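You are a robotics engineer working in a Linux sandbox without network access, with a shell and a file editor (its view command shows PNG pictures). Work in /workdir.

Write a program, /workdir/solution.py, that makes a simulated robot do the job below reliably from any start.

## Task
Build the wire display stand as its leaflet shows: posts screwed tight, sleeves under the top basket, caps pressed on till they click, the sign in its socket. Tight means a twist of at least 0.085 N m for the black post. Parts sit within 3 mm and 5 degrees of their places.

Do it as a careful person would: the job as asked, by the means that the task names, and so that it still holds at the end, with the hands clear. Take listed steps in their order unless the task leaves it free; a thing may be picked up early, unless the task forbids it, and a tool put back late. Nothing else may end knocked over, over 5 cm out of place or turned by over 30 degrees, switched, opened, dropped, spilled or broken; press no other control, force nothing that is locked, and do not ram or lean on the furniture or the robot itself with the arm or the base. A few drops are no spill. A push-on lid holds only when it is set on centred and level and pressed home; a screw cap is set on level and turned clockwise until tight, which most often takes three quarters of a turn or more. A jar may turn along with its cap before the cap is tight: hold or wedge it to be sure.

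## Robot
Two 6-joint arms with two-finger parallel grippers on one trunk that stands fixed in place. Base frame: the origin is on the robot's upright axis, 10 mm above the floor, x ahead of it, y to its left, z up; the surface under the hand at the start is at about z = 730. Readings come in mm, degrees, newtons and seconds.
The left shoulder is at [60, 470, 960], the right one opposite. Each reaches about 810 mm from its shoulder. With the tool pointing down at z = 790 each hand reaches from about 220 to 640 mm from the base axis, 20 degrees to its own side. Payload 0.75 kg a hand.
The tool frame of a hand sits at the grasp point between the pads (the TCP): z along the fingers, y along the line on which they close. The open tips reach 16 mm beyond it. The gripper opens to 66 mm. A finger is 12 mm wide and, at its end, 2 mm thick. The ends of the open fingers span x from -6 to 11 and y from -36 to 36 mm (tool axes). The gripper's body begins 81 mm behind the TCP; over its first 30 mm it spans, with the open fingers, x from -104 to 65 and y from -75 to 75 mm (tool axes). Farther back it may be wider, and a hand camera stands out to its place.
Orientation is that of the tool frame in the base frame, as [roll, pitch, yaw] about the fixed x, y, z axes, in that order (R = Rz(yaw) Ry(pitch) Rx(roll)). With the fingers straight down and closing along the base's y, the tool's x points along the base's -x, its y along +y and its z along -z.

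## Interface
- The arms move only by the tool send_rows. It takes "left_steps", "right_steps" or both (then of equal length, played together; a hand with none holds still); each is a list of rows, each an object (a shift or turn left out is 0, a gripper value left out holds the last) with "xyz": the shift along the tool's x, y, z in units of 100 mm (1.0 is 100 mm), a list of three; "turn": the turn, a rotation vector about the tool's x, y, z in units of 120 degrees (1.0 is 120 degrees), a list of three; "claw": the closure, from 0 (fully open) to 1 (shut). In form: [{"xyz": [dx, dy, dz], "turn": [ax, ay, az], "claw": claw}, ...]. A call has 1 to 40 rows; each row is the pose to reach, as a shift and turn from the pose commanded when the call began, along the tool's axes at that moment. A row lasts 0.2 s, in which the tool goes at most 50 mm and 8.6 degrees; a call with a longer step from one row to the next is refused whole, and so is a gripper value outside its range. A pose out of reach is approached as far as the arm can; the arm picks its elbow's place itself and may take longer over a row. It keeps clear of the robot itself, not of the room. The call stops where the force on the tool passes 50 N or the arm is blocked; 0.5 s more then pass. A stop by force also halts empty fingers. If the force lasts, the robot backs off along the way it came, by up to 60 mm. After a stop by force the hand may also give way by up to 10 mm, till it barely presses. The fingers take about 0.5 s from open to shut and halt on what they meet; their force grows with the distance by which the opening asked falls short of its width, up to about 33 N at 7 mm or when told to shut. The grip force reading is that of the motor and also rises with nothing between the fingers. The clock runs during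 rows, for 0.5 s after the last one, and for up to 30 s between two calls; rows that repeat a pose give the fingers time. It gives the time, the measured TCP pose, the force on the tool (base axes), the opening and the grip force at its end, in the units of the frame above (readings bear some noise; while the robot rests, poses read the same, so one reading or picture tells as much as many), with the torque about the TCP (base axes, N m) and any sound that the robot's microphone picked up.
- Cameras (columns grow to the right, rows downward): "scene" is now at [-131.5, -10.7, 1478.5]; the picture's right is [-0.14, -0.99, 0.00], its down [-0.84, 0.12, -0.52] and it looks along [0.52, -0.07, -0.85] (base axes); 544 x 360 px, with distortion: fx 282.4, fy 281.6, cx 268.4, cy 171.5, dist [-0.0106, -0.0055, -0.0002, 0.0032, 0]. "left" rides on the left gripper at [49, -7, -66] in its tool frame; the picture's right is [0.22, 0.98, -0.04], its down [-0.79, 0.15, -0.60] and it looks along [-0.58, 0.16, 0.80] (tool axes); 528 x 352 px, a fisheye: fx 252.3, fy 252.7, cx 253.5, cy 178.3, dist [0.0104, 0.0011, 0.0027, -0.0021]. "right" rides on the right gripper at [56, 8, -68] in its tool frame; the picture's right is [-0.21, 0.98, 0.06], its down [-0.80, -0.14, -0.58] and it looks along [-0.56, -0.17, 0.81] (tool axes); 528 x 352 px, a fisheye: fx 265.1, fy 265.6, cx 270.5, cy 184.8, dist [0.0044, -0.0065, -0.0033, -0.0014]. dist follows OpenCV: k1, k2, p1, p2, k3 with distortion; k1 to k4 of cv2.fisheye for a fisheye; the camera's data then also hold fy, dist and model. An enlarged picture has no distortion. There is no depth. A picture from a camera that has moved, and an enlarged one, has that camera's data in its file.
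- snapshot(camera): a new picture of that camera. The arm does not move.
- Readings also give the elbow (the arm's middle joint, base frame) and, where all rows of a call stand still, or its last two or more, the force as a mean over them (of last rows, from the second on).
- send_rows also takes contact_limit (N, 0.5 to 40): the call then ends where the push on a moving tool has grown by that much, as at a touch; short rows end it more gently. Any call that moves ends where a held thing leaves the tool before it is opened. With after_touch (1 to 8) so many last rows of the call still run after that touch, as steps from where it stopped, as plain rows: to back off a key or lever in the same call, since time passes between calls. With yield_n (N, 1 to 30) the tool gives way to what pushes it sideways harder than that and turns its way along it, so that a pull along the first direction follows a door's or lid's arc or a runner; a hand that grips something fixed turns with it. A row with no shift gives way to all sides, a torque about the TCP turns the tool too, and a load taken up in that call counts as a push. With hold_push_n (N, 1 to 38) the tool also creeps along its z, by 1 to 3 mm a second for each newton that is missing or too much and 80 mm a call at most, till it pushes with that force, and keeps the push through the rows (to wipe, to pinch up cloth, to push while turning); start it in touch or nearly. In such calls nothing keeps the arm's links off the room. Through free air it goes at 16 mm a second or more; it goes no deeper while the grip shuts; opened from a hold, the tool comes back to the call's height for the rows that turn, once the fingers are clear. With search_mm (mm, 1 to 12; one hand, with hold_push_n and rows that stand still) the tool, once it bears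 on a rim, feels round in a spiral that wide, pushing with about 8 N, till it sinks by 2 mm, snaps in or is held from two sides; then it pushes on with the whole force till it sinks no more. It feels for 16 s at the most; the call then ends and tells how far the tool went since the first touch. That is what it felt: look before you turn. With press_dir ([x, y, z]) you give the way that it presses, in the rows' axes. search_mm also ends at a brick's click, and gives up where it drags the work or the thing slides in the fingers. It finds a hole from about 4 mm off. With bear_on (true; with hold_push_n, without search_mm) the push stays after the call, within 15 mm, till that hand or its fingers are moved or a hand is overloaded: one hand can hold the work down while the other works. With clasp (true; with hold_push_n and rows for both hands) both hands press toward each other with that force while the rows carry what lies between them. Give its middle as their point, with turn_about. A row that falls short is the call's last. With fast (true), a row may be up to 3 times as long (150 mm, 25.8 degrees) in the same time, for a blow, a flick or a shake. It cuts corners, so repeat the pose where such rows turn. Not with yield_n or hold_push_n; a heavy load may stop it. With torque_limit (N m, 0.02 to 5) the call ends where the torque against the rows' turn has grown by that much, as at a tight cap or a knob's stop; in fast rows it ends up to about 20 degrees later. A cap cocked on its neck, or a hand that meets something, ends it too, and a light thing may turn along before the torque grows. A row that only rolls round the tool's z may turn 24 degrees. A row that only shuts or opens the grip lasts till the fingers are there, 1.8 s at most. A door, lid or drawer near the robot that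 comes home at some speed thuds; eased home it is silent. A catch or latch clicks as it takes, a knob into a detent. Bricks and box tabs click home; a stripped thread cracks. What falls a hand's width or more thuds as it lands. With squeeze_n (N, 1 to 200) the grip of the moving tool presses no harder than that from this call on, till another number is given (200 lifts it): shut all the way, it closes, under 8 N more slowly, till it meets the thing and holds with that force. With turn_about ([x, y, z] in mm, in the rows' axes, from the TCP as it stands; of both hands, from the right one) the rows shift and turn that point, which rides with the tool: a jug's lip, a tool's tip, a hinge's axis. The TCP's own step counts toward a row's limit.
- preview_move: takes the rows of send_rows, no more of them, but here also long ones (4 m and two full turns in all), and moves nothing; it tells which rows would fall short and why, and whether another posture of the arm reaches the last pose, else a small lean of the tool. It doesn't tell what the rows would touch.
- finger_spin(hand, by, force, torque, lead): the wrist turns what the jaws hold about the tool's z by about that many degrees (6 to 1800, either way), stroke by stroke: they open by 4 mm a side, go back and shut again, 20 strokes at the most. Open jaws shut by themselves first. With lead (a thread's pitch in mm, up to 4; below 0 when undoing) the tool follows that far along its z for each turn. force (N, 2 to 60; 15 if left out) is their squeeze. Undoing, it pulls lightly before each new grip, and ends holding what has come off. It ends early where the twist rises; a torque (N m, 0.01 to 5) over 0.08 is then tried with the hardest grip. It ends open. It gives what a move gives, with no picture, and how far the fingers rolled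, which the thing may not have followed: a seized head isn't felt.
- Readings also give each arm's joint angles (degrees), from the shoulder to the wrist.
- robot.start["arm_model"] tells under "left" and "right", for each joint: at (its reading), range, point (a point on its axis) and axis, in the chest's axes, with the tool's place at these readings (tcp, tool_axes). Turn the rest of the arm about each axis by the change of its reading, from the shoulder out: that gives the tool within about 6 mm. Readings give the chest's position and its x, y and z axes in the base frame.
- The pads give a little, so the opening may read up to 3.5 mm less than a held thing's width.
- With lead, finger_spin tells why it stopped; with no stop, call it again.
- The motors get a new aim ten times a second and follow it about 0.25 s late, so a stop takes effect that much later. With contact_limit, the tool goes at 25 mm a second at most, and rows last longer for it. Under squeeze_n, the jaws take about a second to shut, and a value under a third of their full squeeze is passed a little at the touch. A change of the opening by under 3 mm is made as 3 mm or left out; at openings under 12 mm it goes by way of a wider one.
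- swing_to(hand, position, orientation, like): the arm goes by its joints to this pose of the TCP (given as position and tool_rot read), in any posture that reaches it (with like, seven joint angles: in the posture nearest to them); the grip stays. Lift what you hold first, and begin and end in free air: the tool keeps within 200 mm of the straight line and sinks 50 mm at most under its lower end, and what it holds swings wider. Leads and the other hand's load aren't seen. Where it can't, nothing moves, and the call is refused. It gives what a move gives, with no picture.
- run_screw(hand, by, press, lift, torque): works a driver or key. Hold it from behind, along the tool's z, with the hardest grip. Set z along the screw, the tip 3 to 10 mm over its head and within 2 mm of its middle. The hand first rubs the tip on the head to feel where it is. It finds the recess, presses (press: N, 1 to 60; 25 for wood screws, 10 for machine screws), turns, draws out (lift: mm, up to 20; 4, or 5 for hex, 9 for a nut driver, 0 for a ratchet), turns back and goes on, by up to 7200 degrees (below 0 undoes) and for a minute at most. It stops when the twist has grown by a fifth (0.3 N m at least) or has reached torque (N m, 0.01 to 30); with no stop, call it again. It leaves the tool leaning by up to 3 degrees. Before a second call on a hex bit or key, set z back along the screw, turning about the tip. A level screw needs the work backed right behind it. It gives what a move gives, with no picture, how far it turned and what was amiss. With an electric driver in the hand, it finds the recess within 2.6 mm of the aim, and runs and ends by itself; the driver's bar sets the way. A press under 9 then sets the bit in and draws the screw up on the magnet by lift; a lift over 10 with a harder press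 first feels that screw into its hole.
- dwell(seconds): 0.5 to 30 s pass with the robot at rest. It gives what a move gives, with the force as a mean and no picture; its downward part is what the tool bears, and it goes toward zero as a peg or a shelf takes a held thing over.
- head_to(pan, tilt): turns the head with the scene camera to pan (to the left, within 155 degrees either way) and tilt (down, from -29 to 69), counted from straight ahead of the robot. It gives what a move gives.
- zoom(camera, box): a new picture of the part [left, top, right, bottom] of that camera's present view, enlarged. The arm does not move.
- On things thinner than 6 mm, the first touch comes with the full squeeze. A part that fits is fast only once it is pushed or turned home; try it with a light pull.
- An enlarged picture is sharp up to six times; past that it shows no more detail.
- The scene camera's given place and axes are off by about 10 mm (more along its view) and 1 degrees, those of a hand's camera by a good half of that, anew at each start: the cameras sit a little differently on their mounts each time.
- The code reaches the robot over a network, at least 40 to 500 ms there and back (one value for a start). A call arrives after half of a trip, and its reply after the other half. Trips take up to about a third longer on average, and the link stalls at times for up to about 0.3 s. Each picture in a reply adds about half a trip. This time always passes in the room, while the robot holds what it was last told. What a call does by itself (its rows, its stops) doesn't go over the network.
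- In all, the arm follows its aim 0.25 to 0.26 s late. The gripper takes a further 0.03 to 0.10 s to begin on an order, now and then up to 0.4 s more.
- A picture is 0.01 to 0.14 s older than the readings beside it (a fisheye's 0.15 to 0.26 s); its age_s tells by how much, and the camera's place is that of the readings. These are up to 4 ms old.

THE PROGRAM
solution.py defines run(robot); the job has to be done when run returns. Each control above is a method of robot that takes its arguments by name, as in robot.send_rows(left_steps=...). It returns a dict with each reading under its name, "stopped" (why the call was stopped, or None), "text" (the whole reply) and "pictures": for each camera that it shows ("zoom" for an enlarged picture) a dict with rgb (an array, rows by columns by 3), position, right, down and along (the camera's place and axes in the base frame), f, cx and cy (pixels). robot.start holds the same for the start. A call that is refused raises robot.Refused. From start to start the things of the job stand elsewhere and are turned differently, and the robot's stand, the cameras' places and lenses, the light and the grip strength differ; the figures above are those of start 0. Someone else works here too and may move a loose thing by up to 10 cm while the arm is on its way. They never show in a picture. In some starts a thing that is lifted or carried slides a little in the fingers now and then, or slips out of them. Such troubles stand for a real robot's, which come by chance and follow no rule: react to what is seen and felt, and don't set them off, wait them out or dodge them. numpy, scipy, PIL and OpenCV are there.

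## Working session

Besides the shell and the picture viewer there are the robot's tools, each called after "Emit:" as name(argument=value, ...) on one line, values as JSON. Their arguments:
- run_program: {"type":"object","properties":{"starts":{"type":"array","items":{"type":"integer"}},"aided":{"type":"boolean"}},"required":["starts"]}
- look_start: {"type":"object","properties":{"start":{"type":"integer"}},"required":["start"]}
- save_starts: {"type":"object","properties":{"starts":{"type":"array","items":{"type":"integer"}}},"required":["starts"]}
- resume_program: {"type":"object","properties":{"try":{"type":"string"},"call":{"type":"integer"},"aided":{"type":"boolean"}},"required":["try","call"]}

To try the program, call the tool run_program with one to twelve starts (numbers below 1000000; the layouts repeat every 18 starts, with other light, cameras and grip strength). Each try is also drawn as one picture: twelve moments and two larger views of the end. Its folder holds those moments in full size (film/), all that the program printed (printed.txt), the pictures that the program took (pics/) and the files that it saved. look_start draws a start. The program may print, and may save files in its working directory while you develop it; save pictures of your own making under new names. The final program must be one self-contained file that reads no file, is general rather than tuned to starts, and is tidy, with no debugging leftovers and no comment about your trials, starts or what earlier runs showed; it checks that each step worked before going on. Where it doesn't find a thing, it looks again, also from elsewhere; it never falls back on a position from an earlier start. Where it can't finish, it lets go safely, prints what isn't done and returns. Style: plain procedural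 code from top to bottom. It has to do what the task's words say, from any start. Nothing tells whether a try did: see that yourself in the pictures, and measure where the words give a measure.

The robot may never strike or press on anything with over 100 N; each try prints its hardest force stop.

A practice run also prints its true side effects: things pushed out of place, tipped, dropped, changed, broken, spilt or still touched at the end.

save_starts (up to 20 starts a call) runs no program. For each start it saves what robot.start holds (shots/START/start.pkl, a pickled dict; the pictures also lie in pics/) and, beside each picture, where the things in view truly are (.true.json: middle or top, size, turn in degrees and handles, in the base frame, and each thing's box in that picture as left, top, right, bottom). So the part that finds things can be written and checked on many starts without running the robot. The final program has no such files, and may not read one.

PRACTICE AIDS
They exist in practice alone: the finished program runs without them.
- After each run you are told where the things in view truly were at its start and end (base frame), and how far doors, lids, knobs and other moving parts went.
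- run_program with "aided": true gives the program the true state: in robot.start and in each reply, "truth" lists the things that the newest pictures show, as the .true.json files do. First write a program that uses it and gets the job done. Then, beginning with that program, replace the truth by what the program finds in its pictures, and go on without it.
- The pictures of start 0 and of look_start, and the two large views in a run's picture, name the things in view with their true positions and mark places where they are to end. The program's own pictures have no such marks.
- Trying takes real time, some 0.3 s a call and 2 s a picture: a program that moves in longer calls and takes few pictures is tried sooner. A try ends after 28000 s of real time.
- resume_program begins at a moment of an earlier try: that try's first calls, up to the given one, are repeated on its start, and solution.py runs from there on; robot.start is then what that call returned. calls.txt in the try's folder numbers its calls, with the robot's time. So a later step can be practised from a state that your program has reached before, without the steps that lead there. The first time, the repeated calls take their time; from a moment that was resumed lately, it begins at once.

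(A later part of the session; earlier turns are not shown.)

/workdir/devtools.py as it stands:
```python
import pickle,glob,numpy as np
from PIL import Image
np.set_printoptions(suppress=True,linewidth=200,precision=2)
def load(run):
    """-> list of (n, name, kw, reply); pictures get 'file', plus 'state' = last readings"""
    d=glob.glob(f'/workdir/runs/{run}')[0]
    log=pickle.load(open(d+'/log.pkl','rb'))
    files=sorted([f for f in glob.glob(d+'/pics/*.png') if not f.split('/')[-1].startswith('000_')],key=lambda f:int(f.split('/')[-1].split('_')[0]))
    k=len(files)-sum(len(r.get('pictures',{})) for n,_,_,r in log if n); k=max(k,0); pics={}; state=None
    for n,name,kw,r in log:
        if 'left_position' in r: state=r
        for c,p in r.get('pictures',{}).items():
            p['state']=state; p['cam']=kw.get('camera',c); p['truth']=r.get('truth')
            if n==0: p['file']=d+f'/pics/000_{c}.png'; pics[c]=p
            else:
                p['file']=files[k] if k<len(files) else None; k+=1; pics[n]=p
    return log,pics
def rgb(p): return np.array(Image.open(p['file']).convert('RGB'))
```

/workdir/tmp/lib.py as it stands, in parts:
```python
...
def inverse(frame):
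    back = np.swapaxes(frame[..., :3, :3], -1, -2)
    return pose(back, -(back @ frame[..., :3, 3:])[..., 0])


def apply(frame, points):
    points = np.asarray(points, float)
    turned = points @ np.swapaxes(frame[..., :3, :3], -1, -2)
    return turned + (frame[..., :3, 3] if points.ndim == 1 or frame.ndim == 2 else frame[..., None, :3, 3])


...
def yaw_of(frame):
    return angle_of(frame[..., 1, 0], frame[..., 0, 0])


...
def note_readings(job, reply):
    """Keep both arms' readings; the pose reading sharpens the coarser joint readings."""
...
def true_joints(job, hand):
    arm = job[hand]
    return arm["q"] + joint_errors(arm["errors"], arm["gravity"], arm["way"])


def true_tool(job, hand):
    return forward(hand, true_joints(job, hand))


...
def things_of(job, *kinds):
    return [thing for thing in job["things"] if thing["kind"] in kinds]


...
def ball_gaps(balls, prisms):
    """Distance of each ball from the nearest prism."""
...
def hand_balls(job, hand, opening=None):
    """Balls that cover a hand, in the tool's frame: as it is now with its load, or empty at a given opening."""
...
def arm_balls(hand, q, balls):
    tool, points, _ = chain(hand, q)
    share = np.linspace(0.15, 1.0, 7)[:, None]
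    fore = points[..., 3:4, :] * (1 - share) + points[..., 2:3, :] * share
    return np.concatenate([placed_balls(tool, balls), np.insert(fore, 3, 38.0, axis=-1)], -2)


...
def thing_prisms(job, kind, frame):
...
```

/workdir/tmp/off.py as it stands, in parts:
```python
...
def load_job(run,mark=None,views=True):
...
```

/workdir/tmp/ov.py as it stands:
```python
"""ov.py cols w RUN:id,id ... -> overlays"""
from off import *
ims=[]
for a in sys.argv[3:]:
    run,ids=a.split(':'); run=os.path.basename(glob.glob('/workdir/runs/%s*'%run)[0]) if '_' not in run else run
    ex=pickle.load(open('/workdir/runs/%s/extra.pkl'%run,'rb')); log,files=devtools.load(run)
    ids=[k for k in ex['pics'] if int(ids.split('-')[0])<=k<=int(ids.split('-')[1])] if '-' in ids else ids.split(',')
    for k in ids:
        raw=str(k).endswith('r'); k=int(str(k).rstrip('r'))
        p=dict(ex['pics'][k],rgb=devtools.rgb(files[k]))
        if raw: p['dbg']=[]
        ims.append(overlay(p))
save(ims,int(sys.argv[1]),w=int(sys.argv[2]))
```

```bash
cd /workdir; cat src/calib.py src/survey.py; cat tmp/ed.py build.sh
```

```text
# ---------------------------------------------------------------- looking

CLEAR_SIGHT = unit([-0.37, 0.0, 0.93])      # from the camera, in the tool's axes: past the fingertips
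PARKED = np.array([30.0, -30.0, 130.0, 0.0, 55.0, 0.0])


def park(job, hand):
    """Draw an arm back from the table, rolling the hand if its load needs the room."""
    now = true_joints(job, hand)
    if np.abs(now - PARKED)[:5].max() > 8:
        q = PARKED + np.outer(np.arange(-120, 121, 30), np.eye(6)[5])
        room = np.minimum(free_room(job, hand, q, hand_balls(job, hand), obstacles(job)), 60)
        ahead = arm_balls(hand, q, hand_balls(job, hand))[..., 0].max(-1) * bool(job[hand]["load"])
        travel(job, hand, q[np.argmax(room - np.abs(q[:, 5]) / 10 - ahead / 10)])


def viewpoints(job, hand, target, distances, rolls=(0,), margin=22.0, ignore=()):
    """Joint angles from which a hand's camera has the target in clear sight, and the camera's places there."""
    heading, tilt, roll, distance = grid(np.arange(-60, 61, 15), np.arange(-20, 61, 10), rolls, distances).T
    rots = tool_rot(bearing(hand, target) + heading, tilt, roll)
    cameras = target - distance[:, None] * (rots @ CLEAR_SIGHT)
    q = joints_for(hand, pose(rots, cameras - rots @ job[hand]["mount"][:3, 3]))
    good = np.abs(q[:, 4]) > 12
    q, cameras = q[good], cameras[good]
    good = free_room(job, hand, q, hand_balls(job, hand), obstacles(job)) > margin
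    if job["surveyed"]:
        sight = target + unit(cameras - target)[:, None] * np.arange(30.0, min(distances), 8.0)[:, None]
        seen = good & (ball_gaps(np.insert(sight, 3, 0.0, axis=-1), obstacles(job, ignore)).min(-1) > 8)
        good = seen if seen.any() else good
    return q[good], cameras[good]


def askance_cost(cameras, things):
    """How much a sign among these things shows only its edge to cameras at these places."""
    return sum(10 * np.maximum(0.6 - np.abs(unit(apply(inverse(thing["pose"]), cameras) - 50 * UP)[:, 1]), 0)
               for thing in things if thing["kind"] == "sign")


def face(job, hand, target, distances=(200, 250, 300, 360, 440), avoid=(), things=()):
    """Turn a hand's camera on a point, from steeply above if it can, and from elsewhere than the places to avoid."""
    q, cameras = viewpoints(job, hand, target, distances, (-60, 0, 60), ignore=things)
    if not len(q):
        raise Trouble("the %s hand finds no place to look from" % hand)
    cost = length(cameras - target) / 100 - 4 * unit(cameras - target)[:, 2] + length(q - true_joints(job, hand)) / 120
    cost += askance_cost(cameras, things)
    for place in avoid:
        cost += 4 * np.exp(-length(unit(cameras - target) - unit(place - target)) ** 2 / 0.15)
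    travel(job, hand, q[np.argmin(cost)])
    return cameras[np.argmin(cost)]


def search_shelf(pic, rods, frames, hidden, blurs):
    """Among guessed poses (in the camera's frame) and their offspring, the one that lays the rods best on dark lines."""
    chance = np.random.default_rng(1)
    seen = (hidden == 0).astype(np.float32)
    dark = np.clip(0.9 - tints(pic).max(-1), 0, 1) * seen
    for blur in blurs:
        points = points_along(rods[(rods[:, 6] > 1.5) | (blur < 4)], max(12.0, 2.2 * blur))
        sigma = blur * pic["f"] / np.median(length(frames[:, :3, 3]))
        fine, wide = (cv2.GaussianBlur(dark, (0, 0), s) / (cv2.GaussianBlur(seen, (0, 0), s) + 1e-3) for s in (sigma, 3 * sigma))
        lines = (fine - wide) * seen
        scores = np.concatenate([sample(lines, project(pic, apply(some, points[:, :3])), 0) @ (points[:, 3] * points[:, 4])
                                 for some in np.array_split(frames, 1 + len(frames) // 2000)])
        best = frames[np.argsort(-scores)[:40]]
        parents = np.repeat(best, 30, axis=0)
        noise = chance.normal(size=(len(parents), 7)) * blur
        frames = np.vstack([best, shift(0.5 * noise[:, :3] + 1.5 * noise[:, 3:4] * unit(parents[:, :3, 3]))
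                            @ parents @ pose(rot_of(noise[:, 4:] * [0.3, 0.3, 0.35]))])
    return best[0]


def fit_shelf(job, pic, kind, frame, reaches=(5, 3, 2, 1.5, 1.5), hidden=None):
    return fit_shape(pic, tints(pic).max(-1), shape_of(job, kind), frame, doubt_of(5, 20), reaches, hidden)


def shelves_in(job, pic):
    """Search a whole picture for the two wire shelves and tell the base from the basket."""
    x, y, yaw = grid(np.arange(340, 740, 9), np.arange(-330, 330, 9), np.arange(-180, 0, 7.5)).T
    guesses = inverse(pic["pose"]) @ pose(rot_z(yaw), np.stack([x, y, np.full_like(x, job["table"] + 9)], -1))
    hidden, found = cv2.dilate(pic["hidden"], disc(10)), []
    for _ in range(2):
        frame = search_shelf(pic, rods_of(job, "basket"), guesses, hidden, (7, 6, 5, 4, 3, 2.5, 2, 1.5))
        found.append({"basket": fit_shelf(job, pic, "basket", frame),
                      "base": fit_shelf(job, pic, "base", frame @ shift(-UP * SHELF_HEIGHT * job["scale"]))})
        corners = project(pic, apply(frame, np.vstack([CORNERS * 1.1, CORNERS * 1.1 + 24 * UP])))
        cv2.fillConvexPoly(hidden, cv2.convexHull(corners.astype(np.int32)), 255)
    pairs = [{"base": first["base"], "basket": second["basket"]} for first, second in (found, found[::-1])]
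    return max(pairs, key=lambda pair: pair["base"]["share"] + pair["basket"]["share"])


# ---------------------------------------------------------------- finding out how arms and cameras truly stand
#
# The unknowns are, for each arm, 18 joint errors and its camera's turn and shift; then the kit's scale,
# the table's height, and x, y and yaw of the base and of the basket.

ARM_DOUBT = np.array([1.5, 1.5, 1.5, 3, 3, 3, 0.001, 0.1, 0.1, 0.3, 0.3, 0.3] + [0.08] * 6 + [0.6] * 3 + [5.0] * 3)
FIRST_DOUBT = np.concatenate([ARM_DOUBT, ARM_DOUBT, [0.03, 12.0], np.full(6, 200.0)])
FIRST_UNKNOWN = {"left": 0, "right": 24, "scale": 48, "table": 49, "base": 50, "basket": 53}


def use_unknowns(job, unknowns):
    job.update(unknowns=unknowns, scale=unknowns[FIRST_UNKNOWN["scale"]], table=unknowns[FIRST_UNKNOWN["table"]])
    for hand in HANDS:
        own = unknowns[FIRST_UNKNOWN[hand]:][:24]
        job[hand].update(errors=own[:18], mount=job[hand]["told_mount"] @ pose(rot_of(own[18:21]), own[21:]))
    for kind in ("base", "basket"):
        x, y, yaw = unknowns[FIRST_UNKNOWN[kind]:][:3]
        job[kind]["pose"] = pose(rot_z(yaw), [x, y, job["table"]])


def sighting_slopes(job, hand, kind, q, gravity, way):
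    """The camera's pose, and how each unknown turns and shifts a shelf's seen pose against its supposed one."""
    tool, points, axes = chain(hand, q + joint_errors(job[hand]["errors"], gravity, way))
    camera, place = tool @ job[hand]["mount"], job[kind]["pose"][:3, 3]
    by_joint = np.hstack([axes, np.radians(np.cross(axes, place - points))]).T
    own_axes = camera[:3, :3]
    slopes = np.zeros((6, len(FIRST_DOUBT)))
    slopes[:, FIRST_UNKNOWN[hand]:][:, :24] = np.hstack([
        by_joint, by_joint * gravity, by_joint * way,
        np.vstack([own_axes, np.radians(np.cross(own_axes.T, place - camera[:3, 3])).T]),
        np.vstack([np.zeros((3, 3)), own_axes])])
    slopes[3:, FIRST_UNKNOWN["scale"]] = (place - camera[:3, 3]) / job["scale"]
    slopes[5, FIRST_UNKNOWN["table"]] = -1.0
    slopes[[3, 4, 2], FIRST_UNKNOWN[kind] + np.arange(3)] = -1.0
    return camera, slopes


def solve_unknowns(job, first_guess, sightings):
    """Fit the unknowns to all sightings of the shelves. Returns their covariance."""
    for loose in (100.0, 30.0, 10.0, 5.0, 4.0, 4.0):
        normal = np.diag(FIRST_DOUBT ** -2.0)
        pull = normal @ (job["unknowns"] - first_guess)
        for pic, kind, fit, scale in sightings:
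            camera, slopes = sighting_slopes(job, pic["hand"], kind, pic["q"], pic["gravity"], pic["way"])
            seen = camera @ pose(fit["pose"][:3, :3], fit["pose"][:3, 3] * job["scale"] / scale)
            error = np.roll(pose_gap(seen, job[kind]["pose"]), 3)
            to_world = np.kron(np.eye(2), seen[:3, :3])
            doubt = 4 * np.linalg.inv(fit["told"] + 1e-4 * np.eye(6)) + doubt_of(0.08, 0.35)
            weight = to_world @ np.linalg.inv(doubt * (9 if pic.get("model") == "fisheye" else 1)) @ to_world.T
            fit["error"] = error  #dev
            weight /= 1 + error @ weight @ error / loose ** 2
            normal += slopes.T @ weight @ slopes
            pull += slopes.T @ weight @ error
        use_unknowns(job, job["unknowns"] - np.linalg.solve(normal, pull))
    return np.linalg.inv(normal)


def find_shelves(job):
    """Look over the table till base and basket are both found. Returns those first sightings."""
    places, lead = [], None
    for hand, y in (("left", 40), ("left", -90), ("left", 160), ("right", 0), ("right", 120), ("right", -140)):
        park(job, OTHER[hand])
        places.append(face(job, hand, np.array([520.0, lead or y, job["table"]]), (380, 430, 480), places))
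        pic = take_picture(job, hand)
        job["views"].append(pic)
        fits = shelves_in(job, pic)
        note(job, "shelves", [(round(fit["share"], 2), int(fit["count"])) for fit in fits.values()])  #dev
        good = [fit for fit in fits.values() if fit["share"] > 0.62 and fit["count"] > 120]
        lead = (pic["pose"] @ good[0]["pose"])[1, 3] if good else None
        if len(good) == 2:
            for kind, fit in fits.items():
                if yaw_of(pic["pose"] @ fit["pose"]) > 0:
                    fit.update(fit_shelf(job, pic, kind, fit["pose"] @ pose(rot_z(180.0))))
                seen = pic["pose"] @ fit["pose"]
                job["unknowns"][FIRST_UNKNOWN[kind]:][:3] = seen[0, 3], seen[1, 3], yaw_of(seen)
            use_unknowns(job, job["unknowns"])
            return [(pic, kind, fit, job["scale"]) for kind, fit in fits.items()]
    raise Trouble("the base and the basket are not to be seen")


def calibrate(job):
    """Look at the shelves from the poses that are least well known, till both arms' errors are found."""
    sightings = find_shelves(job)
    first_guess = job["unknowns"].copy()
    doubt = solve_unknowns(job, first_guess, sightings)
    chance = np.random.default_rng(2)
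    for hand in HANDS:
        park(job, OTHER[hand])
        good_views = 0
        for view in range(20):
            kind = ("basket", "base")[view % 2]
            options = viewpoints(job, hand, job[kind]["pose"][:3, 3], (250, 290, 340, 390), np.arange(-120, 121, 40),
                                 45.0 if good_views < 4 else 22.0)[0]
            options = chance.permutation(options[np.abs(options[:, 3]) < 70])[:40]
            if not len(options):
                continue
            slopes = np.array([sighting_slopes(job, hand, kind, q, gravity_torques(hand, q), np.sign(q - job[hand]["q"]))[1]
                               for q in options]) / np.array([0.15] * 3 + [0.5] * 3)[:, None]
            gains = np.linalg.slogdet(np.eye(6) + slopes @ doubt @ np.swapaxes(slopes, 1, 2))[1]
            travel(job, hand, options[np.argmax(gains)])
            job["views"].append(take_picture(job, hand))
            pic = take_picture(job, hand, outer_points(job, job[kind]), 135 if good_views < 3 else 100)
            before = len(sightings)
            for shelf in ("base", "basket"):
                slopes = sighting_slopes(job, hand, shelf, pic["q"], pic["gravity"], pic["way"])[1]
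                spread = 2 * slopes @ doubt @ slopes.T + doubt_of(0.3, 1.5)
                noise = chance.multivariate_normal(np.zeros(6), spread, 3000)
                frame = job[shelf]["pose"]
                guesses = inverse(pic["pose"]) @ pose(rot_of(noise[:, :3]) @ frame[:3, :3], frame[:3, 3] + noise[:, 3:])
                blurs = (6, 5, 4, 3, 2, 1.5) if np.trace(spread[3:, 3:]) > 50 else (2.5, 1.5)
                fit = fit_shelf(job, pic, shelf, search_shelf(pic, rods_of(job, shelf), guesses, pic["hidden"], blurs))
                if fit["share"] > 0.7 and fit["count"] > 250:
                    sightings.append((pic, shelf, fit, job["scale"]))
            doubt = solve_unknowns(job, first_guess, sightings)
            good_views += len(sightings) > before
            if good_views == 10:
                break
        errors = np.array([fit["error"] for pic, _, fit, _ in sightings if pic["hand"] == hand and not pic.get("model")])  #dev
        note(job, "cal", hand, view + 1, len(errors), np.sqrt(np.mean(errors ** 2, 0)), job[hand]["errors"][:6])  #dev
        if good_views < 6:
            raise Trouble("the %s camera does not see the shelves well enough" % hand)


# ---------------------------------------------------------------- finding the parts

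CELL = 3.0
PLAN = np.stack(np.meshgrid(np.arange(240, 870, CELL), np.arange(-620, 620, CELL), indexing="ij"), -1)
BLUE, GREY, RED, DARK = range(4)
BOARD_TOP = 4.0
HOLDER_TOP = 33.0


def colour_masks(pic):
    if "masks" not in pic:
        red, green, blue = np.moveaxis(np.log(tints(pic)), -1, 0)
        pic["masks"] = np.uint8(255) * np.stack([(np.abs(red - blue) < 0.13) & (np.abs(green) < 0.5),
                                 (red - blue > 0.16) & (red - blue < 0.58) & (green > -0.45),
                                 (red - 1.5 * green + 0.5 * blue > 0.4) & (red > -0.3), green < -0.8], -1)
    return pic["masks"]


def plan_view(job, views, height, in_front=(), aslant=False):
    """For each cell of the plan at this height, the share of the views that show each colour there."""
    points = np.insert(PLAN, 2, job["table"] + height, axis=-1).astype(np.float32)
    total, weights = 0.0, 0.0
    for pic in views:
        pixels, sight = pixels_of(pic, points), pic["pose"][:3, 3] - points
        past_side_table = apply(inverse(job["corner"]), points + sight * (160 - height) / sight[..., 2:])[..., 1] > -20
        weight = (sample(covered_by(job, pic, in_front), pixels, 255) == 0) * past_side_table * (300 / length(sight)) ** 2
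        weight *= 2 * unit(sight)[..., 0] ** 2 if aslant else 1
        total, weights = total + sample(colour_masks(pic), pixels) * weight[..., None], weights + weight
    return (total / 255 / (weights[..., None] + 0.2)).astype(np.float32)


def on_plan(layer, points):
    return sample(layer.astype(np.float32), (points[..., 1::-1] - PLAN[0, 0, ::-1]) / CELL, 0)


def blurred(layer, radius):
    kernel = disc(radius / CELL).astype(np.float32)
    return cv2.filter2D(layer.astype(np.float32), -1, kernel / kernel.sum())


def patches(mask):
    labels, count = ndimage.label(mask)
    return sorted((labels == label + 1 for label in range(count)), key=np.sum, reverse=True)


def peaks(score, least, apart):
    """The places where a score is highest, best first."""
    found, score = [], score * (PLAN[..., 0] < 790)
    while score.max() > least and len(found) < 8:
        gaps = length(PLAN - PLAN[np.unravel_index(score.argmax(), score.shape)])
        weight = np.maximum(score - 0.7 * score.max(), 0) * (gaps < 10)
        found.append(np.tensordot(weight, PLAN, 2) / weight.sum())
        PEAKS.append(round(float(score.max()), 2))  #dev
        score = score * (gaps > apart)
    return found
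PEAKS = []  #dev


def map_table(job, views):
    """Find the blue top, and its corner at the front on the right."""
    blue = ndimage.binary_opening(plan_view(job, views, 0)[..., BLUE] > 0.4)
    cells = PLAN[blue & patches(ndimage.binary_dilation(blue, iterations=2))[0]]
    hull = cv2.convexHull(cells.astype(np.float32))[:, 0]
    turns = rot_z(np.arange(-10, 10.1, 0.25))[:, :2, :2]
    turn = turns[np.argmax(((hull - cells.mean(0)) @ turns).min(1) @ [2, 1])]
    job["corner"] = pose(rot_z(yaw_of(turn)), np.append(turn @ (hull @ turn).min(0), 0))


def inland(job):
    """How far each cell of the plan lies from the table's front and right edges."""
    return ((PLAN - job["corner"][:2, 3]) @ job["corner"][:2, :2]).min(-1)


def find_signs(job, views):
    band = plan_view(job, views, BOARD_TOP + (BAND_FOOT + SIGN_TOP) / 2 * job["scale"], aslant=True)[..., RED]
    large = ndimage.binary_opening(plan_view(job, views, 10)[..., RED] > 0.3, disc(15 / CELL))
    band *= (inland(job) > -30) & (blurred(large, 60) < 0.01)
    cells, yaws = PLAN[band > 0.15], np.arange(-180, 0, 3.0)
    if not len(cells):
        return []
    frames = pose(rot_z(yaws), np.insert(cells, 2, job["table"] + BOARD_TOP, axis=1)[:, None])
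    along, *aside = (on_plan(band, apply(frames, grid(np.linspace(-45, 45, 16), ys, (0,)) * job["scale"])).mean(-1)
                     for ys in ((-1.5, 1.5), (-14, -22), (14, 22)))
    score = along - 1.5 * np.maximum(*aside)
    found = []
    while score.max() > 0.1 and len(found) < 5:
        PEAKS.append(round(float(score.max()), 2))  #dev
        found.append(frames[np.unravel_index(score.argmax(), score.shape)])
        score[length(cells - found[-1][:2, 3]) < 70] = 0
    return found


def find_posts(job, views):
    dark = [plan_view(job, views, BOARD_TOP + height * job["scale"])[..., DARK] for height in (RING_TOP, POST_LENGTH - 5)]
    score = blurred(np.minimum(*dark), 4) - 0.7 * blurred(dark[1], 24) - blurred(plan_view(job, views, HOLDER_TOP)[..., BLUE], 18)
    return [shift([*place, job["table"] + BOARD_TOP]) for place in peaks(score * (inland(job) > 15), 0.25, 35)]


def find_small_parts(job, views, kind):
    colour, height = {"cap": (RED, 10), "sleeve": (GREY, 11)}[kind]
    layer = plan_view(job, views, height, things_of(job, "sign"))
    blob = blurred(layer[..., colour], 10)
    score = blob - 1.5 * ndimage.grey_opening(blob, footprint=disc(24 / CELL)) - blurred(layer[..., BLUE], 7)
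    return [shift([*place, job["table"] + BOARD_TOP / 2]) for place in peaks(score * (inland(job) > -8), 0.3, 24)]


def likeness(job, views, thing):
    """How well a supposed thing's outline shows in the nearest pictures, and where they put it."""
    middle = outer_points(job, thing).mean(0)
    views = sorted(views, key=lambda pic: length(pic["pose"][:3, 3] - middle) + 4.0 * sample(pic["hidden"], pixels_of(pic, middle), 255))
    fits = [measure(job, pic, thing, doubt_of(2, (3, 3, 1.5))) for pic in views[:5]]
    shares = np.array([fit["share"] * (fit["count"] > 8) for fit in fits])
    best = np.argsort(shares)[-3:]
    return shares[best].mean(), pose(thing["pose"][:3, :3], np.median([fits[i]["pose"][:3, 3] for i in best], axis=0))


def find_kind(job, views, kind):
    """Poses of the things of one kind that the views show, the surest first."""
    if kind in ("sleeve", "cap"):
        frames = find_small_parts(job, views, kind)
    else:
        frames = {"sign": find_signs, "post": find_posts}[kind](job, views)
    checked = [likeness(job, views, {"kind": kind, "pose": frame, "state": "loose"}) for frame in frames]
    note(job, "found", kind, PEAKS, np.array([one[0] for one in checked]))  #dev
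    PEAKS.clear()  #dev
    found = []
    for rank in sorted(range(len(frames)), key=lambda rank: 0.03 * rank - checked[rank][0]):
        share, frame = checked[rank]
        if share > 0.3 and all(length(frame[:3, 3] - other[:3, 3]) > 18 for other in found):
            found.append(frame)
    return found


def map_clutter(job, views):
    """Make obstacles of all else on the table: the posts' holder, the board with the sign's blocks, the leaflet."""
    ground = plan_view(job, views, 0)
    taken = (ground[..., BLUE] < 0.08) & (inland(job) > 0)
    job["clutter"] = [box_in(sign["pose"], (0, 0), (32, 11), 0, -4, 17) for sign in things_of(job, "sign")]
    for patch in patches(ndimage.binary_opening(taken, disc(20 / CELL))):
        centre, size, yaw = cv2.minAreaRect(PLAN[patch].astype(np.float32))
        kinds = [thing["kind"] for thing in job["things"] if on_plan(patch, thing["pose"][:3, 3]) > 0.5]
        top = HOLDER_TOP if "post" in kinds else BOARD_TOP if "sign" in kinds else 120 if centre[0] > 720 else 70
        job["clutter"].append(prism(centre, yaw, np.array(size) / 2 + CELL, 0, 0, job["table"] + top))
        if top == BOARD_TOP:
            job["board"] = pose(rot_z(yaw), [*centre, 0]), np.array(size) / 2 + CELL


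def look_over(job, places, cameras):
    """Take a whole picture of each place on the table, with the nearer hand and from a new side."""
    views = []
    for hand in ("right", "left"):
        for place in places:
            if (place[1] > job["middle"]) == (hand == "left"):
                park(job, OTHER[hand])
                cameras.append(face(job, hand, np.append(place, job["table"]), avoid=cameras[len(views)::len(places)]))
                views.append(take_picture(job, hand))
    return views


def survey(job):
    """Find all the parts, and the side of the basket on which its socket sits."""
    job["middle"] = job["base"]["pose"][1, 3]
    views, cameras = [locate_camera(job, pic) for pic in job.pop("views")], []
    map_table(job, views)
    edge = job["corner"][1, 3]
    places = np.vstack([grid((350, 520, 680), (edge + 60, edge + 200)), grid((420, 600), (job["middle"] + 150, job["middle"] + 260))])
    for _ in range(3):
        views += look_over(job, places, cameras)
        map_table(job, views)
        if read_views(job, views):
            job["surveyed"] = True
            return
    raise Trouble("not all the parts are to be seen")


def read_views(job, views):
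    del job["things"][2:]
    for kind, count in WANTED.items():
        for frame in find_kind(job, views, kind)[:count]:
            new_thing(job, kind, frame)
    map_clutter(job, views)
    sides = job["basket"]["pose"] @ pose(rot_z(np.array([0.0, 180.0])))
    dark = blurred(plan_view(job, views, 20)[..., DARK], 4)
    darkness = on_plan(dark, apply(sides, (SOCKET + grid((-8, 0, 8), (2,), (0,))) * job["scale"])).mean(-1)
    note(job, "socket", darkness)  #dev
    job["basket"]["pose"] = sides[np.argmax(darkness)]
    return len(job["things"]) == 2 + sum(WANTED.values())
def sub(f,a,b):
    f='/workdir/src/%s.py'%f; s=open(f).read(); assert s.count(a)==1,(f,s.count(a),a); open(f,'w').write(s.replace(a,b))
def func(f,name,new):
    """replace a top-level function (or delete it if new is empty)"""
    import re
    f='/workdir/src/%s.py'%f; s=open(f).read(); m=re.search(r'^def %s\(.*?(?=^\S|\Z)'%name,s[0:],re.S|re.M)
    a=s.index('def %s('%name); m=re.search(r'^[^\s]',s[a+4:],re.M) ; 
    rest=s[a:].split('\n'); k=1
    while k<len(rest) and (rest[k]=='' or rest[k][0] in ' \t'): k+=1
    tail='\n'.join(rest[k:]); new=new.strip('\n')
    open(f,'w').write((s[:a]+(new+'\n\n\n' if new else '')+tail).rstrip('\n')+'\n')
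#!/bin/bash
# usage: build.sh main-file   (dev build)
cd /workdir; : > tmp/lib.py
for f in kin motion shapes space world vis calib survey plan skills steps start; do [ -f src/$f.py ] && cat src/$f.py >> tmp/lib.py; done
cat tmp/lib.py "$@" src/devlog.py > solution.py; python -c "import ast;ast.parse(open('solution.py').read())"
```

```bash
cd /workdir; cat tmp/off.py; grep -v '  fit' runs/041_start43/notes.txt | tail -32 | cut -c1-200; cat tmp/t7.py; cat both.sh
```

```text
import os; os.environ['OMP_NUM_THREADS']='1'
import sys,pickle,zlib,glob,time,json
sys.path.insert(0,'/workdir')
import devtools, lib
from lib import *
from PIL import Image
np.set_printoptions(suppress=True,linewidth=200,precision=2,legacy='1.25')
lib.note=lambda job,*a: print(*['%.2f'%w if isinstance(w,(float,np.floating)) else w for w in a]) if job.get('verbose',1) else None
def load_job(run,mark=None,views=True):
    d=glob.glob(f'/workdir/runs/{run}')[0]
    ex=pickle.load(open(d+'/extra.pkl','rb'))
    n,blob=ex['marks'][mark or list(ex['marks'])[-1]]
    job=pickle.loads(zlib.decompress(blob)); job['views']=[]; job['n']=n
    for h in HANDS: job[h]['lens']['rgb']=np.zeros(job[h]['lens']['shape'],np.uint8)
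    log,files=devtools.load(run)
    job['log']=log; job['ex']=ex
    def pic(k):
        p=dict(ex['pics'][k]); p.setdefault('other arm',np.zeros((0,4))); p['rgb']=devtools.rgb(files[k]); return locate_camera(job,p)
    job['pic']=pic
    if views: job['views']=[pic(k) for k,p in ex['pics'].items() if p.get('model')=='fisheye' and k<=n]
    return job
def truths(job,upto=None):
    out=[]
    for n,name,kw,r in job['log']:
        if upto and n>upto: break
        for t in r.get('truth') or []:
            if 'centre' in t and not any(o['name']==t['name'] and np.allclose(o['centre'],t['centre'],atol=3) for o in out): out.append(t)
    return out
def save(ims,cols=3,name='/workdir/tmp/s.png',w=None):
    ims=[np.dstack([i]*3) if i.ndim==2 else i for i in ims]
    ims=[np.clip(i*255,0,255).astype(np.uint8) if i.dtype!=np.uint8 else i for i in ims]
    if w: ims=[cv2.resize(i,(w,int(i.shape[0]*w/i.shape[1])),interpolation=cv2.INTER_AREA) for i in ims]
    h=max(i.shape[0] for i in ims); w=max(i.shape[1] for i in ims)
    W=np.zeros((h*((len(ims)+cols-1)//cols),w*cols,3),np.uint8)
    for j,i in enumerate(ims): W[j//cols*h:,j%cols*w:][:i.shape[0],:i.shape[1]]=i
    Image.fromarray(W).save(name)
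def overlay(p,last=None):
    im=p['rgb'].copy()
    for px,good,sw in p.get('dbg',[])[-(last or 99):]:
        for q,g in zip(px,good): cv2.circle(im,(int(q[0]*8),int(q[1]*8)),8,(0,255,0) if g else (255,0,255),-1,shift=3)
    cv2.putText(im,'%d %s'%(p['n'],p['hand'][0]),(4,20),0,0.7,(255,255,0),2)
    return im
NAMES={'base':'stand base','basket':'top basket','sign':'price sign','post':'black post','sleeve':'tapered sleeve','cap':'post cap'}
def check(job,T):
    o={}
    for t in job['things']:
        c=np.array([u['centre'][:2] for u in T if u['name']==NAMES[t['kind']]]); d=t['pose'][:2,3]-c; o.setdefault(t['kind'],[]).append(d[np.argmin(length(d))])
    return ' '.join('%s%s'%(k,np.round(length(np.array(v))).astype(int)) for k,v in o.items())
def draw_plan(job,k=0.55,extra=()):
    W,H=int(1200*k),int(540*k); im=np.full((H,W,3),255,np.uint8)
    px=lambda p:(int((660-p[1])*k),int((790-p[0])*k))
    for sy in (470,-470): cv2.circle(im,px((60,sy)),int(568*k),(0,200,0),1)
    cv2.polylines(im,[np.array([px(apply(job['corner'],p)) for p in ([600,0,0],[0,0,0],[0,1200,0])])],False,(0,0,255),1)
    def dp(p,col):
        cx,cy,c,s,hx,hy,r,b,t=p
        if hx==0: cv2.circle(im,px((cx,cy)),int(r*k),col,-1)
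        else: cv2.polylines(im,[np.array([px((cx+c*hx*a-s*hy*b,cy+s*hx*a+c*hy*b)) for a,b in ((1,1),(1,-1),(-1,-1),(-1,1))])],True,col,1)
    for p in job['clutter']: dp(p,(220,140,0))
    for t in job['things']:
        for p in thing_prisms(job,t['kind'],t['pose']): dp(p,{'cap':(255,0,0),'sleeve':(150,150,150),'sign':(255,0,0),'basket':(200,0,200)}.get(t['kind'],(0,0,0)))
    for kind,fr,col in extra:
        for p in thing_prisms(job,kind,fr): dp(p,col)
    cv2.rectangle(im,(0,0),(W-1,H-1),(0,0,0),1)
    return im
950 MARK has-cap3
966 probe cap 0 [ 0.08 -0.2   2.19] [-0.91  0.84  0.34] [-4.7 -6.1  6.8]
973 probe cap 1 [-0.16  0.31  3.79] [ 0.57  0.59 -5.42] [-2.1 -3.2 -0.4]
976 seen [ 0.82  0.42 -5.82] [-1.3   0.58  0.56]
981 placed cap [0.22 3.78 0.88]
981 MARK on-cap3
990 press 10 [ 1.1  -0.12  0.18] [0.4 0.4 7.5] False
991 heard: snap
991 press 16 [ 1.06 -0.53 -0.72] [ 0.6  1.3 11.3] True
996 pressed [ True  True] [0.58 2.26 0.09]
996 MARK cap3
996 fetch cap 1 right 4.39 44.00
1005 close in cap [ 0.15 -1.12 -0.85]
1006 grip right cap 19.60 [ 1.14 -0.    0.07]
1007 MARK has-cap1
1031 probe cap 0 [ 0.65 -0.17  3.39] [-1.94  1.54  0.01] [-11.  -14.2   1.1]
1038 probe cap 1 [-0.08  0.33  4.1 ] [-0.23  0.06 -2.03] [0.8 1.1 3.6]
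1052 probe cap 2 [-0.15  0.89  2.22] [-0.18  0.63 -4.09] [0.3 0.4 3.1]
1055 seen [-0.33  0.57 -4.08] [ 0.35 -0.57  0.3 ]
1060 placed cap [1.5  3.41 0.3 ]
1060 MARK on-cap1
1071 press 10 [-0.65 -1.48  1.08] [-7.8  7.   6. ] False
1072 heard: snap
1072 press 16 [-0.5  -1.29  1.47] [-3.2  1.1 10.1] True
1077 pressed [ True  True] [0.58 1.75 0.06]
1077 MARK cap1
1077 fetch cap 2 right 2.82 32.00
1089 close in cap [ 0.6  -0.08  0.14]
1090 grip right cap 19.10 [ 0.42 -0.   -0.43]
1091 MARK has-cap2
1096 refused it found no way there; nothing moved
<lambda>:2268 > fit_part:2237 > insert:2009 > see:1987 <run_path>.Trouble: the cap or the stand is not to be seen where it should be
from off import *
J=pickle.load(open('tmp/jobs.pkl','rb')); ims=[]
def d(p):
    if not np.isfinite(p['cost']): return '--'
    return '%s%s%.0f/%d'%(p['hand'][0],'>' if p.get('giver') is not None else '',p['cost'],180-tilt_of(p['tool']))
def load(h,tool,fr): return '%.1f'%gravity_torques(h,joints_for(h,tool),.38,(inverse(tool)@fr)[:3,3])[1]
for s,job in J.items():
    if len(sys.argv)>1 and str(s) not in sys.argv: continue
    t0=time.time(); old=[(t,t['pose']) for t in job['things']]; o=[]; ex=[]
    try:
        choose_work_place(job); f=job['work']; o=[f[:2,3].round(),yaw_of(f).round(),tilt_of(f).round(1)]; ex=[('base',f,(0,160,160))]
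        sg=things_of(job,'sign')[0]; P=later_obstacles(job,'sign',job['things']); B=job['basket']
        o+=['sign',d(plan_fetch(job,sg,seat_costs(job,'sign'),P,P))]
        p=plan_parking(job); o+=['park',d(p),load(p['hand'],p['tool'],B['pose']),load(p['hand'],p['spot']@inverse(B['pose'])@p['tool'],p['spot'])]
        job['parking']=inverse(job['base']['pose'])@p['spot']; B['pose']=p['spot']; B['state']='placed'; ex.append(('basket',f@job['parking'],(120,120,255)))
        p=plan_slide(job,obstacles(job,things_of(job,'base','basket','sleeve','cap'))); o+=['slide',d(p)]
        swept=[one for fr in p['path'][::2] for one in thing_prisms(job,'basket',fr)]
        for phase in (0,1):
            for kind in ('sleeve','cap'):
                if phase: o.append(kind)
                for part,k,c in pairings(job,kind,range(4)):
                    inway=ball_gaps(placed_balls(part['pose'],thing_balls(job,kind)),swept).min()<8
                    inway|=least_costs(job,kind,part['pose'],later_obstacles(job,kind,[part])).min()>7+least_costs(job,kind,part['pose'],obstacles(job,[part])).min()
                    if (c>1.5*RELAY_COST if phase else inway):
                        p=plan_relay(job,part,seat_costs(job,kind,k),swept*(1-phase)); o.append('%.0f%s:%s'%(c,'*'*(1-phase),d(p)))
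                        if p['cost']<(c if phase else np.inf): part['pose']=p['spot']; ex.append((kind,p['spot'],(0,0,255) if kind=='sleeve' else (255,150,0)))
                    elif phase: o.append('%.0f'%c)
            set_pose(job,job['base'],f)
        o+=['post']+['%.0f'%c for _,k,c in pairings(job,'post',[0,3,1,2][:len(things_of(job,'post'))])]
        p=plan_fetch(job,B,seat_costs(job,'basket'),later_obstacles(job,'basket')); o+=['basket',d(p),load(p['hand'],p['tool'],B['pose'])]
    except Trouble as e: o.append(str(e))
    print(s,*o,'%.0fs'%(time.time()-t0),flush=True)
    for t,q in old: t['pose']=q
    ims.append(draw_plan(job,0.3,ex)); cv2.putText(ims[-1],str(s),(4,20),0,0.7,(0,0,0),2)
save(ims,5,'/workdir/tmp/s%s.png'%(sys.argv+[''])[1])
(python tmp/$1 0 1 2 3 4 5 6 7 8 > tmp/o1.txt 2>&1 & python tmp/$1 9 10 11 12 13 14 15 16 17 > tmp/o2.txt 2>&1; wait); cat tmp/o1.txt tmp/o2.txt
python -c "
from PIL import Image; import numpy as np
Image.fromarray(np.vstack([np.array(Image.open('tmp/s%d.png'%k)) for k in (0,9)])).save('tmp/s.png')" 2>/dev/null
```

```bash
cd /workdir/tmp; cat > a1.py <<'E'
from off import *
job=load_job('041_start43','cap1',False)
sg=things_of(job,'sign')[0]
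print('sign model',sg['pose'][:3,3],yaw_of(sg['pose']),'scale',job['scale'])
P=thing_prisms(job,'sign',sg['pose'])
for n,name,kw,r in job['log']:
    if 1077<=n<=1094:
        ts=[ (t['centre'],t.get('yaw',t.get('turn')),t.get('size')) for t in r.get('truth') or [] if t['name']=='price sign']
        if 'right_position' in r:
            note_readings(job,r)
            q=true_joints(job,'right'); b=arm_balls('right',q,hand_balls(job,'right')); g=ball_gaps(b,P)
            print(n,name,true_tool(job,'right')[:3,3],job['right']['width'],job['right']['force'],'gap %.1f'%g.min(),hand_balls(job,'right')[min(g.argmin(),52)],r.get('heard'),ts)
        else: print(n,name,ts)
E
python a1.py | cut -c1-220
```

```text
sign model [ 540.21 -148.65  750.57] -81.0 scale 0.9384395168454709
1077 zoom [([539.0, -153.0, 785.0], -83.0, [94.0, 4.0, 72.0])]
1078 swing_to [ 303.27 -330.31 1016.05] 34.5 [5.1 3.  3.1] gap 320.0 [  0.   -18.25  13.     3.  ] None [([539.0, -153.0, 785.0], -83.0, [94.0, 4.0, 72.0])]
1079 dwell [ 303.27 -330.31 1016.05] 34.5 [4.1 2.7 2.6] gap 320.0 [  0.   -18.25  13.     3.  ] None [([539.0, -153.0, 785.0], -83.0, [94.0, 4.0, 72.0])]
1080 send_rows [ 303.27 -330.31 1016.05] 34.5 [4.4 2.6 2.8] gap 320.0 [  0.   -18.25  13.     3.  ] None [([539.0, -153.0, 785.0], -83.0, [94.0, 4.0, 72.0])]
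1081 swing_to [ 314.56 -284.91  972.43] 34.5 [-6.7 -1.4 -1.8] gap 255.3 [  6. -61. -89.  16.] None [([539.0, -153.0, 785.0], -83.0, [94.0, 4.0, 72.0])]
1082 swing_to [ 422.37 -143.38  819.64] 34.5 [-9.9 -6.1  1.2] gap 41.4 [ 54.26  16.25 -64.3   15.  ] None [([539.0, -153.0, 785.0], -83.0, [94.0, 4.0, 72.0])]
1083 dwell [ 422.56 -143.26  819.61] 34.5 [-9.5 -5.8  1.5] gap 41.2 [ 54.26  16.25 -64.3   15.  ] None [([539.0, -153.0, 785.0], -83.0, [94.0, 4.0, 72.0])]
1084 zoom [([539.0, -153.0, 785.0], -83.0, [94.0, 4.0, 72.0])]
1085 send_rows [ 421.25 -143.84  787.48] 34.5 [2.3 2.1 2.2] gap 31.8 [ 48.13   8.12 -87.15  13.  ] None [([539.0, -153.0, 785.0], -83.0, [94.0, 4.0, 72.0])]
1086 dwell [ 421.25 -143.84  787.48] 34.5 [2.7 1.1 2.6] gap 31.8 [ 48.13   8.12 -87.15  13.  ] None [([539.0, -153.0, 785.0], -83.0, [94.0, 4.0, 72.0])]
1087 zoom [([539.0, -153.0, 785.0], -83.0, [94.0, 4.0, 72.0])]
1088 send_rows [ 422.54 -142.55  768.76] 34.5 [-9.4 -6.   2.7] gap 19.5 [  42.    0. -110.   16.] None [([539.0, -153.0, 785.0], -83.0, [94.0, 4.0, 72.0])]
1089 send_rows [ 421.6  -143.69  768.35] 34.3 [11.2  7.2  1.3] gap 20.1 [  42.    0. -110.   16.] None [([546.0, -154.0, 768.0], -85.0, [94.0, 4.0, 72.0])]
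1090 send_rows [ 421.73 -144.41  768.44] 19.1 [-0.1  0.8 -0.1] gap 20.1 [  42.    0. -110.   16.] None [([606.0, -150.0, 750.0], -92.0, [94.0, 4.0, 72.0])]
1091 send_rows [ 421.02 -144.18  819.88] 19.1 [ 0.3  0.2 -5.4] gap 42.5 [ 54.26  16.25 -64.3   15.  ] None [([606.0, -150.0, 750.0], -92.0, [94.0, 4.0, 72.0])]
1092 dwell [ 421.02 -144.18  819.88] 19.1 [ 0.4 -0.2 -4.4] gap 42.5 [ 54.26  16.25 -64.3   15.  ] None [([606.0, -150.0, 750.0], -92.0, [94.0, 4.0, 72.0])]
1093 zoom [([606.0, -150.0, 750.0], -92.0, [94.0, 4.0, 72.0])]
1094 swing_to [ 433.45 -188.28  873.42] 19.1 [-11.3  -6.9   0.2] gap 74.0 [ 54.26  16.25 -64.3   15.  ] None [([606.0, -150.0, 750.0], -92.0, [94.0, 4.0, 72.0])]
```

```bash
cd /workdir/tmp; cat > a1.py <<'E'
from off import *
job=load_job('041_start43','cap1',False)
sg=things_of(job,'sign')[0]
for n,name,kw,r in job['log']:
    if n in (1085,1088,1089):
        note_readings(job,r); T=true_tool(job,'right')
        print(n,r['t'],job['right']['q'],'\n',T[:3,:3]); print(apply(inverse(T)@sg['pose'],[[-47,0,71],[0,0,71],[47,0,71],[0,0,0]]))
        print(len(kw['right_steps']),kw['right_steps'][-1]); print(r['text'][:300])
E
python a1.py | cut -c1-220; python ov.py 3 400 041_start43:1084r,1087r,1093r
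```

```text
1085 1775.3 [  31.54   53.56   63.1    25.13   86.76 -134.78] 
 [[ 0.8  -0.34 -0.5 ]
 [-0.29 -0.94  0.18]
 [-0.53  0.   -0.85]]
[[  58.79  -77.23  -77.37]
 [  78.09  -36.09  -89.36]
 [  97.39    5.05 -101.36]
 [ 115.77  -36.22  -29.19]]
7 {'xyz': [0.16722276692851623, 0.030722095452924248, 0.3146128758611053], 'turn': [0.00024181801098950993, -0.006803832096822596, 0.006392410803328251]}
t: 1775.3
left_position: [308.1, 326.4, 1017.4]
left_tool_rot: [178.3, 25.7, 147.6]
left_wrist_force: [4.5, -2.9, 2.2]
left_ft_torque: [0.17, 0.11, -0.01]
left_width: 35.0
left_grip_force: 0.0
left_joint angles: [30.7, -29.4, 0.0, 129.6, -1.3, 54.1, -0.8]
left_elbow: [-21.9, 519.1, 1251.1]
right_pos
1088 1779.0 [  31.55   56.12   61.93   25.3    85.61 -135.47] 
 [[ 0.8  -0.34 -0.5 ]
 [-0.29 -0.94  0.18]
 [-0.53  0.   -0.85]]
[[  48.06  -75.3   -92.76]
 [  67.26  -34.13 -104.81]
 [  86.45    7.05 -116.85]
 [ 105.1   -34.19  -44.73]]
5 {'xyz': [0.11910807726891398, -0.05134593277857083, 0.10341012766644894], 'turn': [0.006752909697055681, 0.005908653497792292, -0.003983876476639695]}
t: 1779.0
left_position: [308.1, 326.4, 1017.4]
left_tool_rot: [178.3, 25.7, 147.6]
left_wrist_force: [4.3, -3.1, 2.9]
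left_ft_torque: [0.18, 0.09, -0.03]
left_width: 35.0
left_grip_force: 0.0
left_joint angles: [30.7, -29.4, 0.0, 129.6, -1.3, 54.1, -0.8]
left_elbow: [-21.9, 519.1, 1251.1]
right_pos
1089 1780.1 [  31.44   55.92   62.52   25.43   85.39 -135.48] 
 [[ 0.79 -0.34 -0.5 ]
 [-0.29 -0.94  0.18]
 [-0.54  0.   -0.84]]
[[  47.67  -77.    -93.42]
 [  67.    -35.91 -105.57]
 [  86.34    5.17 -117.71]
 [ 105.01  -36.07  -45.6 ]]
1 {'xyz': [-0.017369893821002336, 0.042936437150913366, -0.03794311688739526], 'turn': [-0.003110069804167817, -0.0021187792578308364, 0.004528125413710884]}
t: 1780.1
left_position: [308.1, 326.4, 1017.4]
left_tool_rot: [178.3, 25.7, 147.6]
left_wrist_force: [4.6, -2.6, 2.2]
left_ft_torque: [0.16, 0.1, -0.01]
left_width: 35.0
left_grip_force: 0.1
left_joint angles: [30.7, -29.4, 0.0, 129.6, -1.3, 54.1, -0.8]
left_elbow: [-21.9, 519.1, 1251.1]
right_posi
```

View /workdir/tmp/s.png

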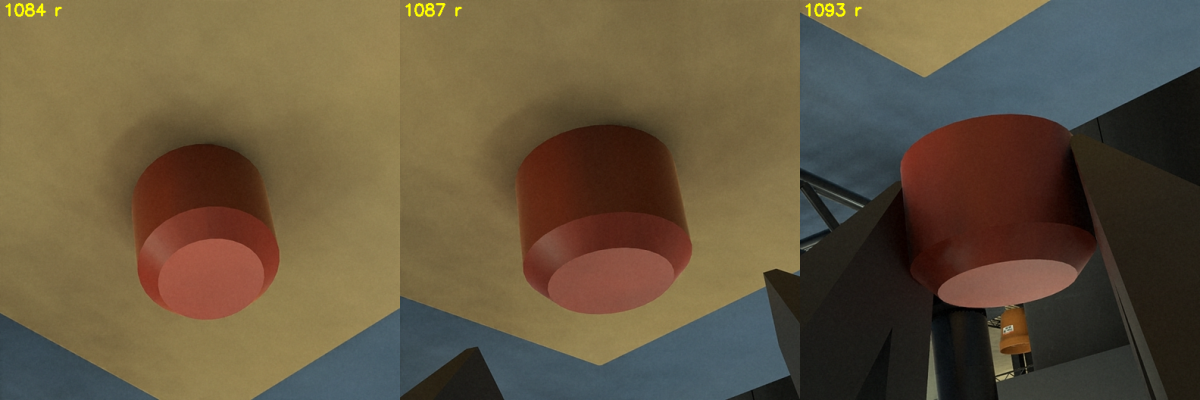

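```bash
cd /workdir/tmp; cat > a1.py <<'E'
from off import *
job=load_job('041_start43','cap1',False)
for n,name,kw,r in job['log']:
    if n in (1088,1089,1090):
        print(n,r['t'],[(t['name'],t.get('centre'),t.get('yaw')) for t in r['truth'] if t['name'] not in('black post','tapered sleeve')])
print([t for t in r['truth'] if t['name']=='price sign'])
E
python a1.py | cut -c1-600; ls ../runs/041_start43/film; cat ../runs/041_start43/printed.txt | tail -12 | cut -c1-400
```

```text
1088 1779.0 [('stand base', [389.0, 25.0, 778.0], -95.0), ('top basket', [389.0, 25.0, 907.0], -95.0), ('price sign', [539.0, -153.0, 785.0], -83.0), ('post cap', [416.0, -146.0, 757.0], 98.0), ('post cap', [325.0, -74.0, 940.0], 121.0), ('post cap', [454.0, 124.0, 940.0], -89.0), ('post cap', [437.0, -83.0, 940.0], 116.0), ('cork parts board', [474.0, -153.0, 754.0], -85.0)]
1089 1780.1 [('stand base', [389.0, 25.0, 778.0], -95.0), ('top basket', [389.0, 25.0, 907.0], -95.0), ('price sign', [546.0, -154.0, 768.0], -85.0), ('post cap', [415.0, -147.0, 757.0], 98.0), ('post cap', [325.0, -74.0, 940.0], 121.0), ('post cap', [454.0, 124.0, 940.0], -89.0), ('post cap', [437.0, -83.0, 940.0], 116.0), ('cork parts board', [473.0, -154.0, 754.0], -85.0)]
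1090 1781.3 [('stand base', [389.0, 25.0, 778.0], -95.0), ('top basket', [389.0, 25.0, 907.0], -95.0), ('price sign', [606.0, -150.0, 750.0], -92.0), ('post cap', [416.0, -146.0, 757.0], 98.0), ('post cap', [325.0, -74.0, 940.0], 121.0), ('post cap', [454.0, 124.0, 940.0], -89.0), ('post cap', [437.0, -83.0, 940.0], 116.0), ('cork parts board', [475.0, -150.0, 754.0], -87.0)]
[{'name': 'price sign', 'centre': [606.0, -150.0, 750.0], 'size': [94.0, 4.0, 72.0], 'yaw': -92.0, 'tilt': 93, 'foot_top_z': [746.0, 754.0]}]
00_0s.png
01_54s.png
02_108s.png
03_173s.png
04_284s.png
05_438s.png
06_611s.png
07_797s.png
08_989s.png
09_1226s.png
10_1508s.png
11_1801s.png
<run_path>.Trouble: the cap or the stand is not to be seen where it should be
real 1944 s, cpu 111 s
```

```bash
cd /workdir/tmp; cat > a1.py <<'E'
from off import *
job=load_job('041_start43','cap1',False)
for n,name,kw,r in job['log']:
    if n in (1087,1088,1089,1090):
        print([t for t in r['truth'] if t['name'] in('price sign','cork parts board')])
E
python a1.py | cut -c1-600; ls ../runs/041_start43/; python ov.py 2 600 041_start43:1103r,1102r
```

```text
[{'name': 'price sign', 'centre': [539.0, -153.0, 785.0], 'size': [94.0, 4.0, 72.0], 'yaw': -83.0, 'tilt': 5, 'foot_top_z': [750.0, 821.0]}, {'name': 'cork parts board', 'centre': [474.0, -153.0, 754.0], 'size': [99.0, 202.0, 17.0], 'yaw': -85.0, 'tilt': 0, 'foot_top_z': [746.0, 763.0]}]
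[{'name': 'price sign', 'centre': [539.0, -153.0, 785.0], 'size': [94.0, 4.0, 72.0], 'yaw': -83.0, 'tilt': 5, 'foot_top_z': [750.0, 821.0]}, {'name': 'cork parts board', 'centre': [474.0, -153.0, 754.0], 'size': [99.0, 202.0, 17.0], 'yaw': -85.0, 'tilt': 0, 'foot_top_z': [746.0, 763.0]}]
[{'name': 'price sign', 'centre': [546.0, -154.0, 768.0], 'size': [94.0, 4.0, 72.0], 'yaw': -85.0, 'tilt': 105, 'foot_top_z': [757.0, 779.0]}, {'name': 'cork parts board', 'centre': [473.0, -154.0, 754.0], 'size': [99.0, 202.0, 17.0], 'yaw': -85.0, 'tilt': 0, 'foot_top_z': [746.0, 763.0]}]
[{'name': 'price sign', 'centre': [606.0, -150.0, 750.0], 'size': [94.0, 4.0, 72.0], 'yaw': -92.0, 'tilt': 93, 'foot_top_z': [746.0, 754.0]}, {'name': 'cork parts board', 'centre': [475.0, -150.0, 754.0], 'size': [99.0, 202.0, 17.0], 'yaw': -87.0, 'tilt': 0, 'foot_top_z': [746.0, 763.0]}]
calls.txt
extra.pkl
film
film.png
log.pkl
notes.txt
pics
printed.txt
solution.pyTraceback (most recent call last):
  File "/workdir/tmp/ov.py", line 10, in <module>
    p=dict(ex['pics'][k],rgb=devtools.rgb(files[k]))
           ~~~~~~~~~~^^^
KeyError: 1102
```

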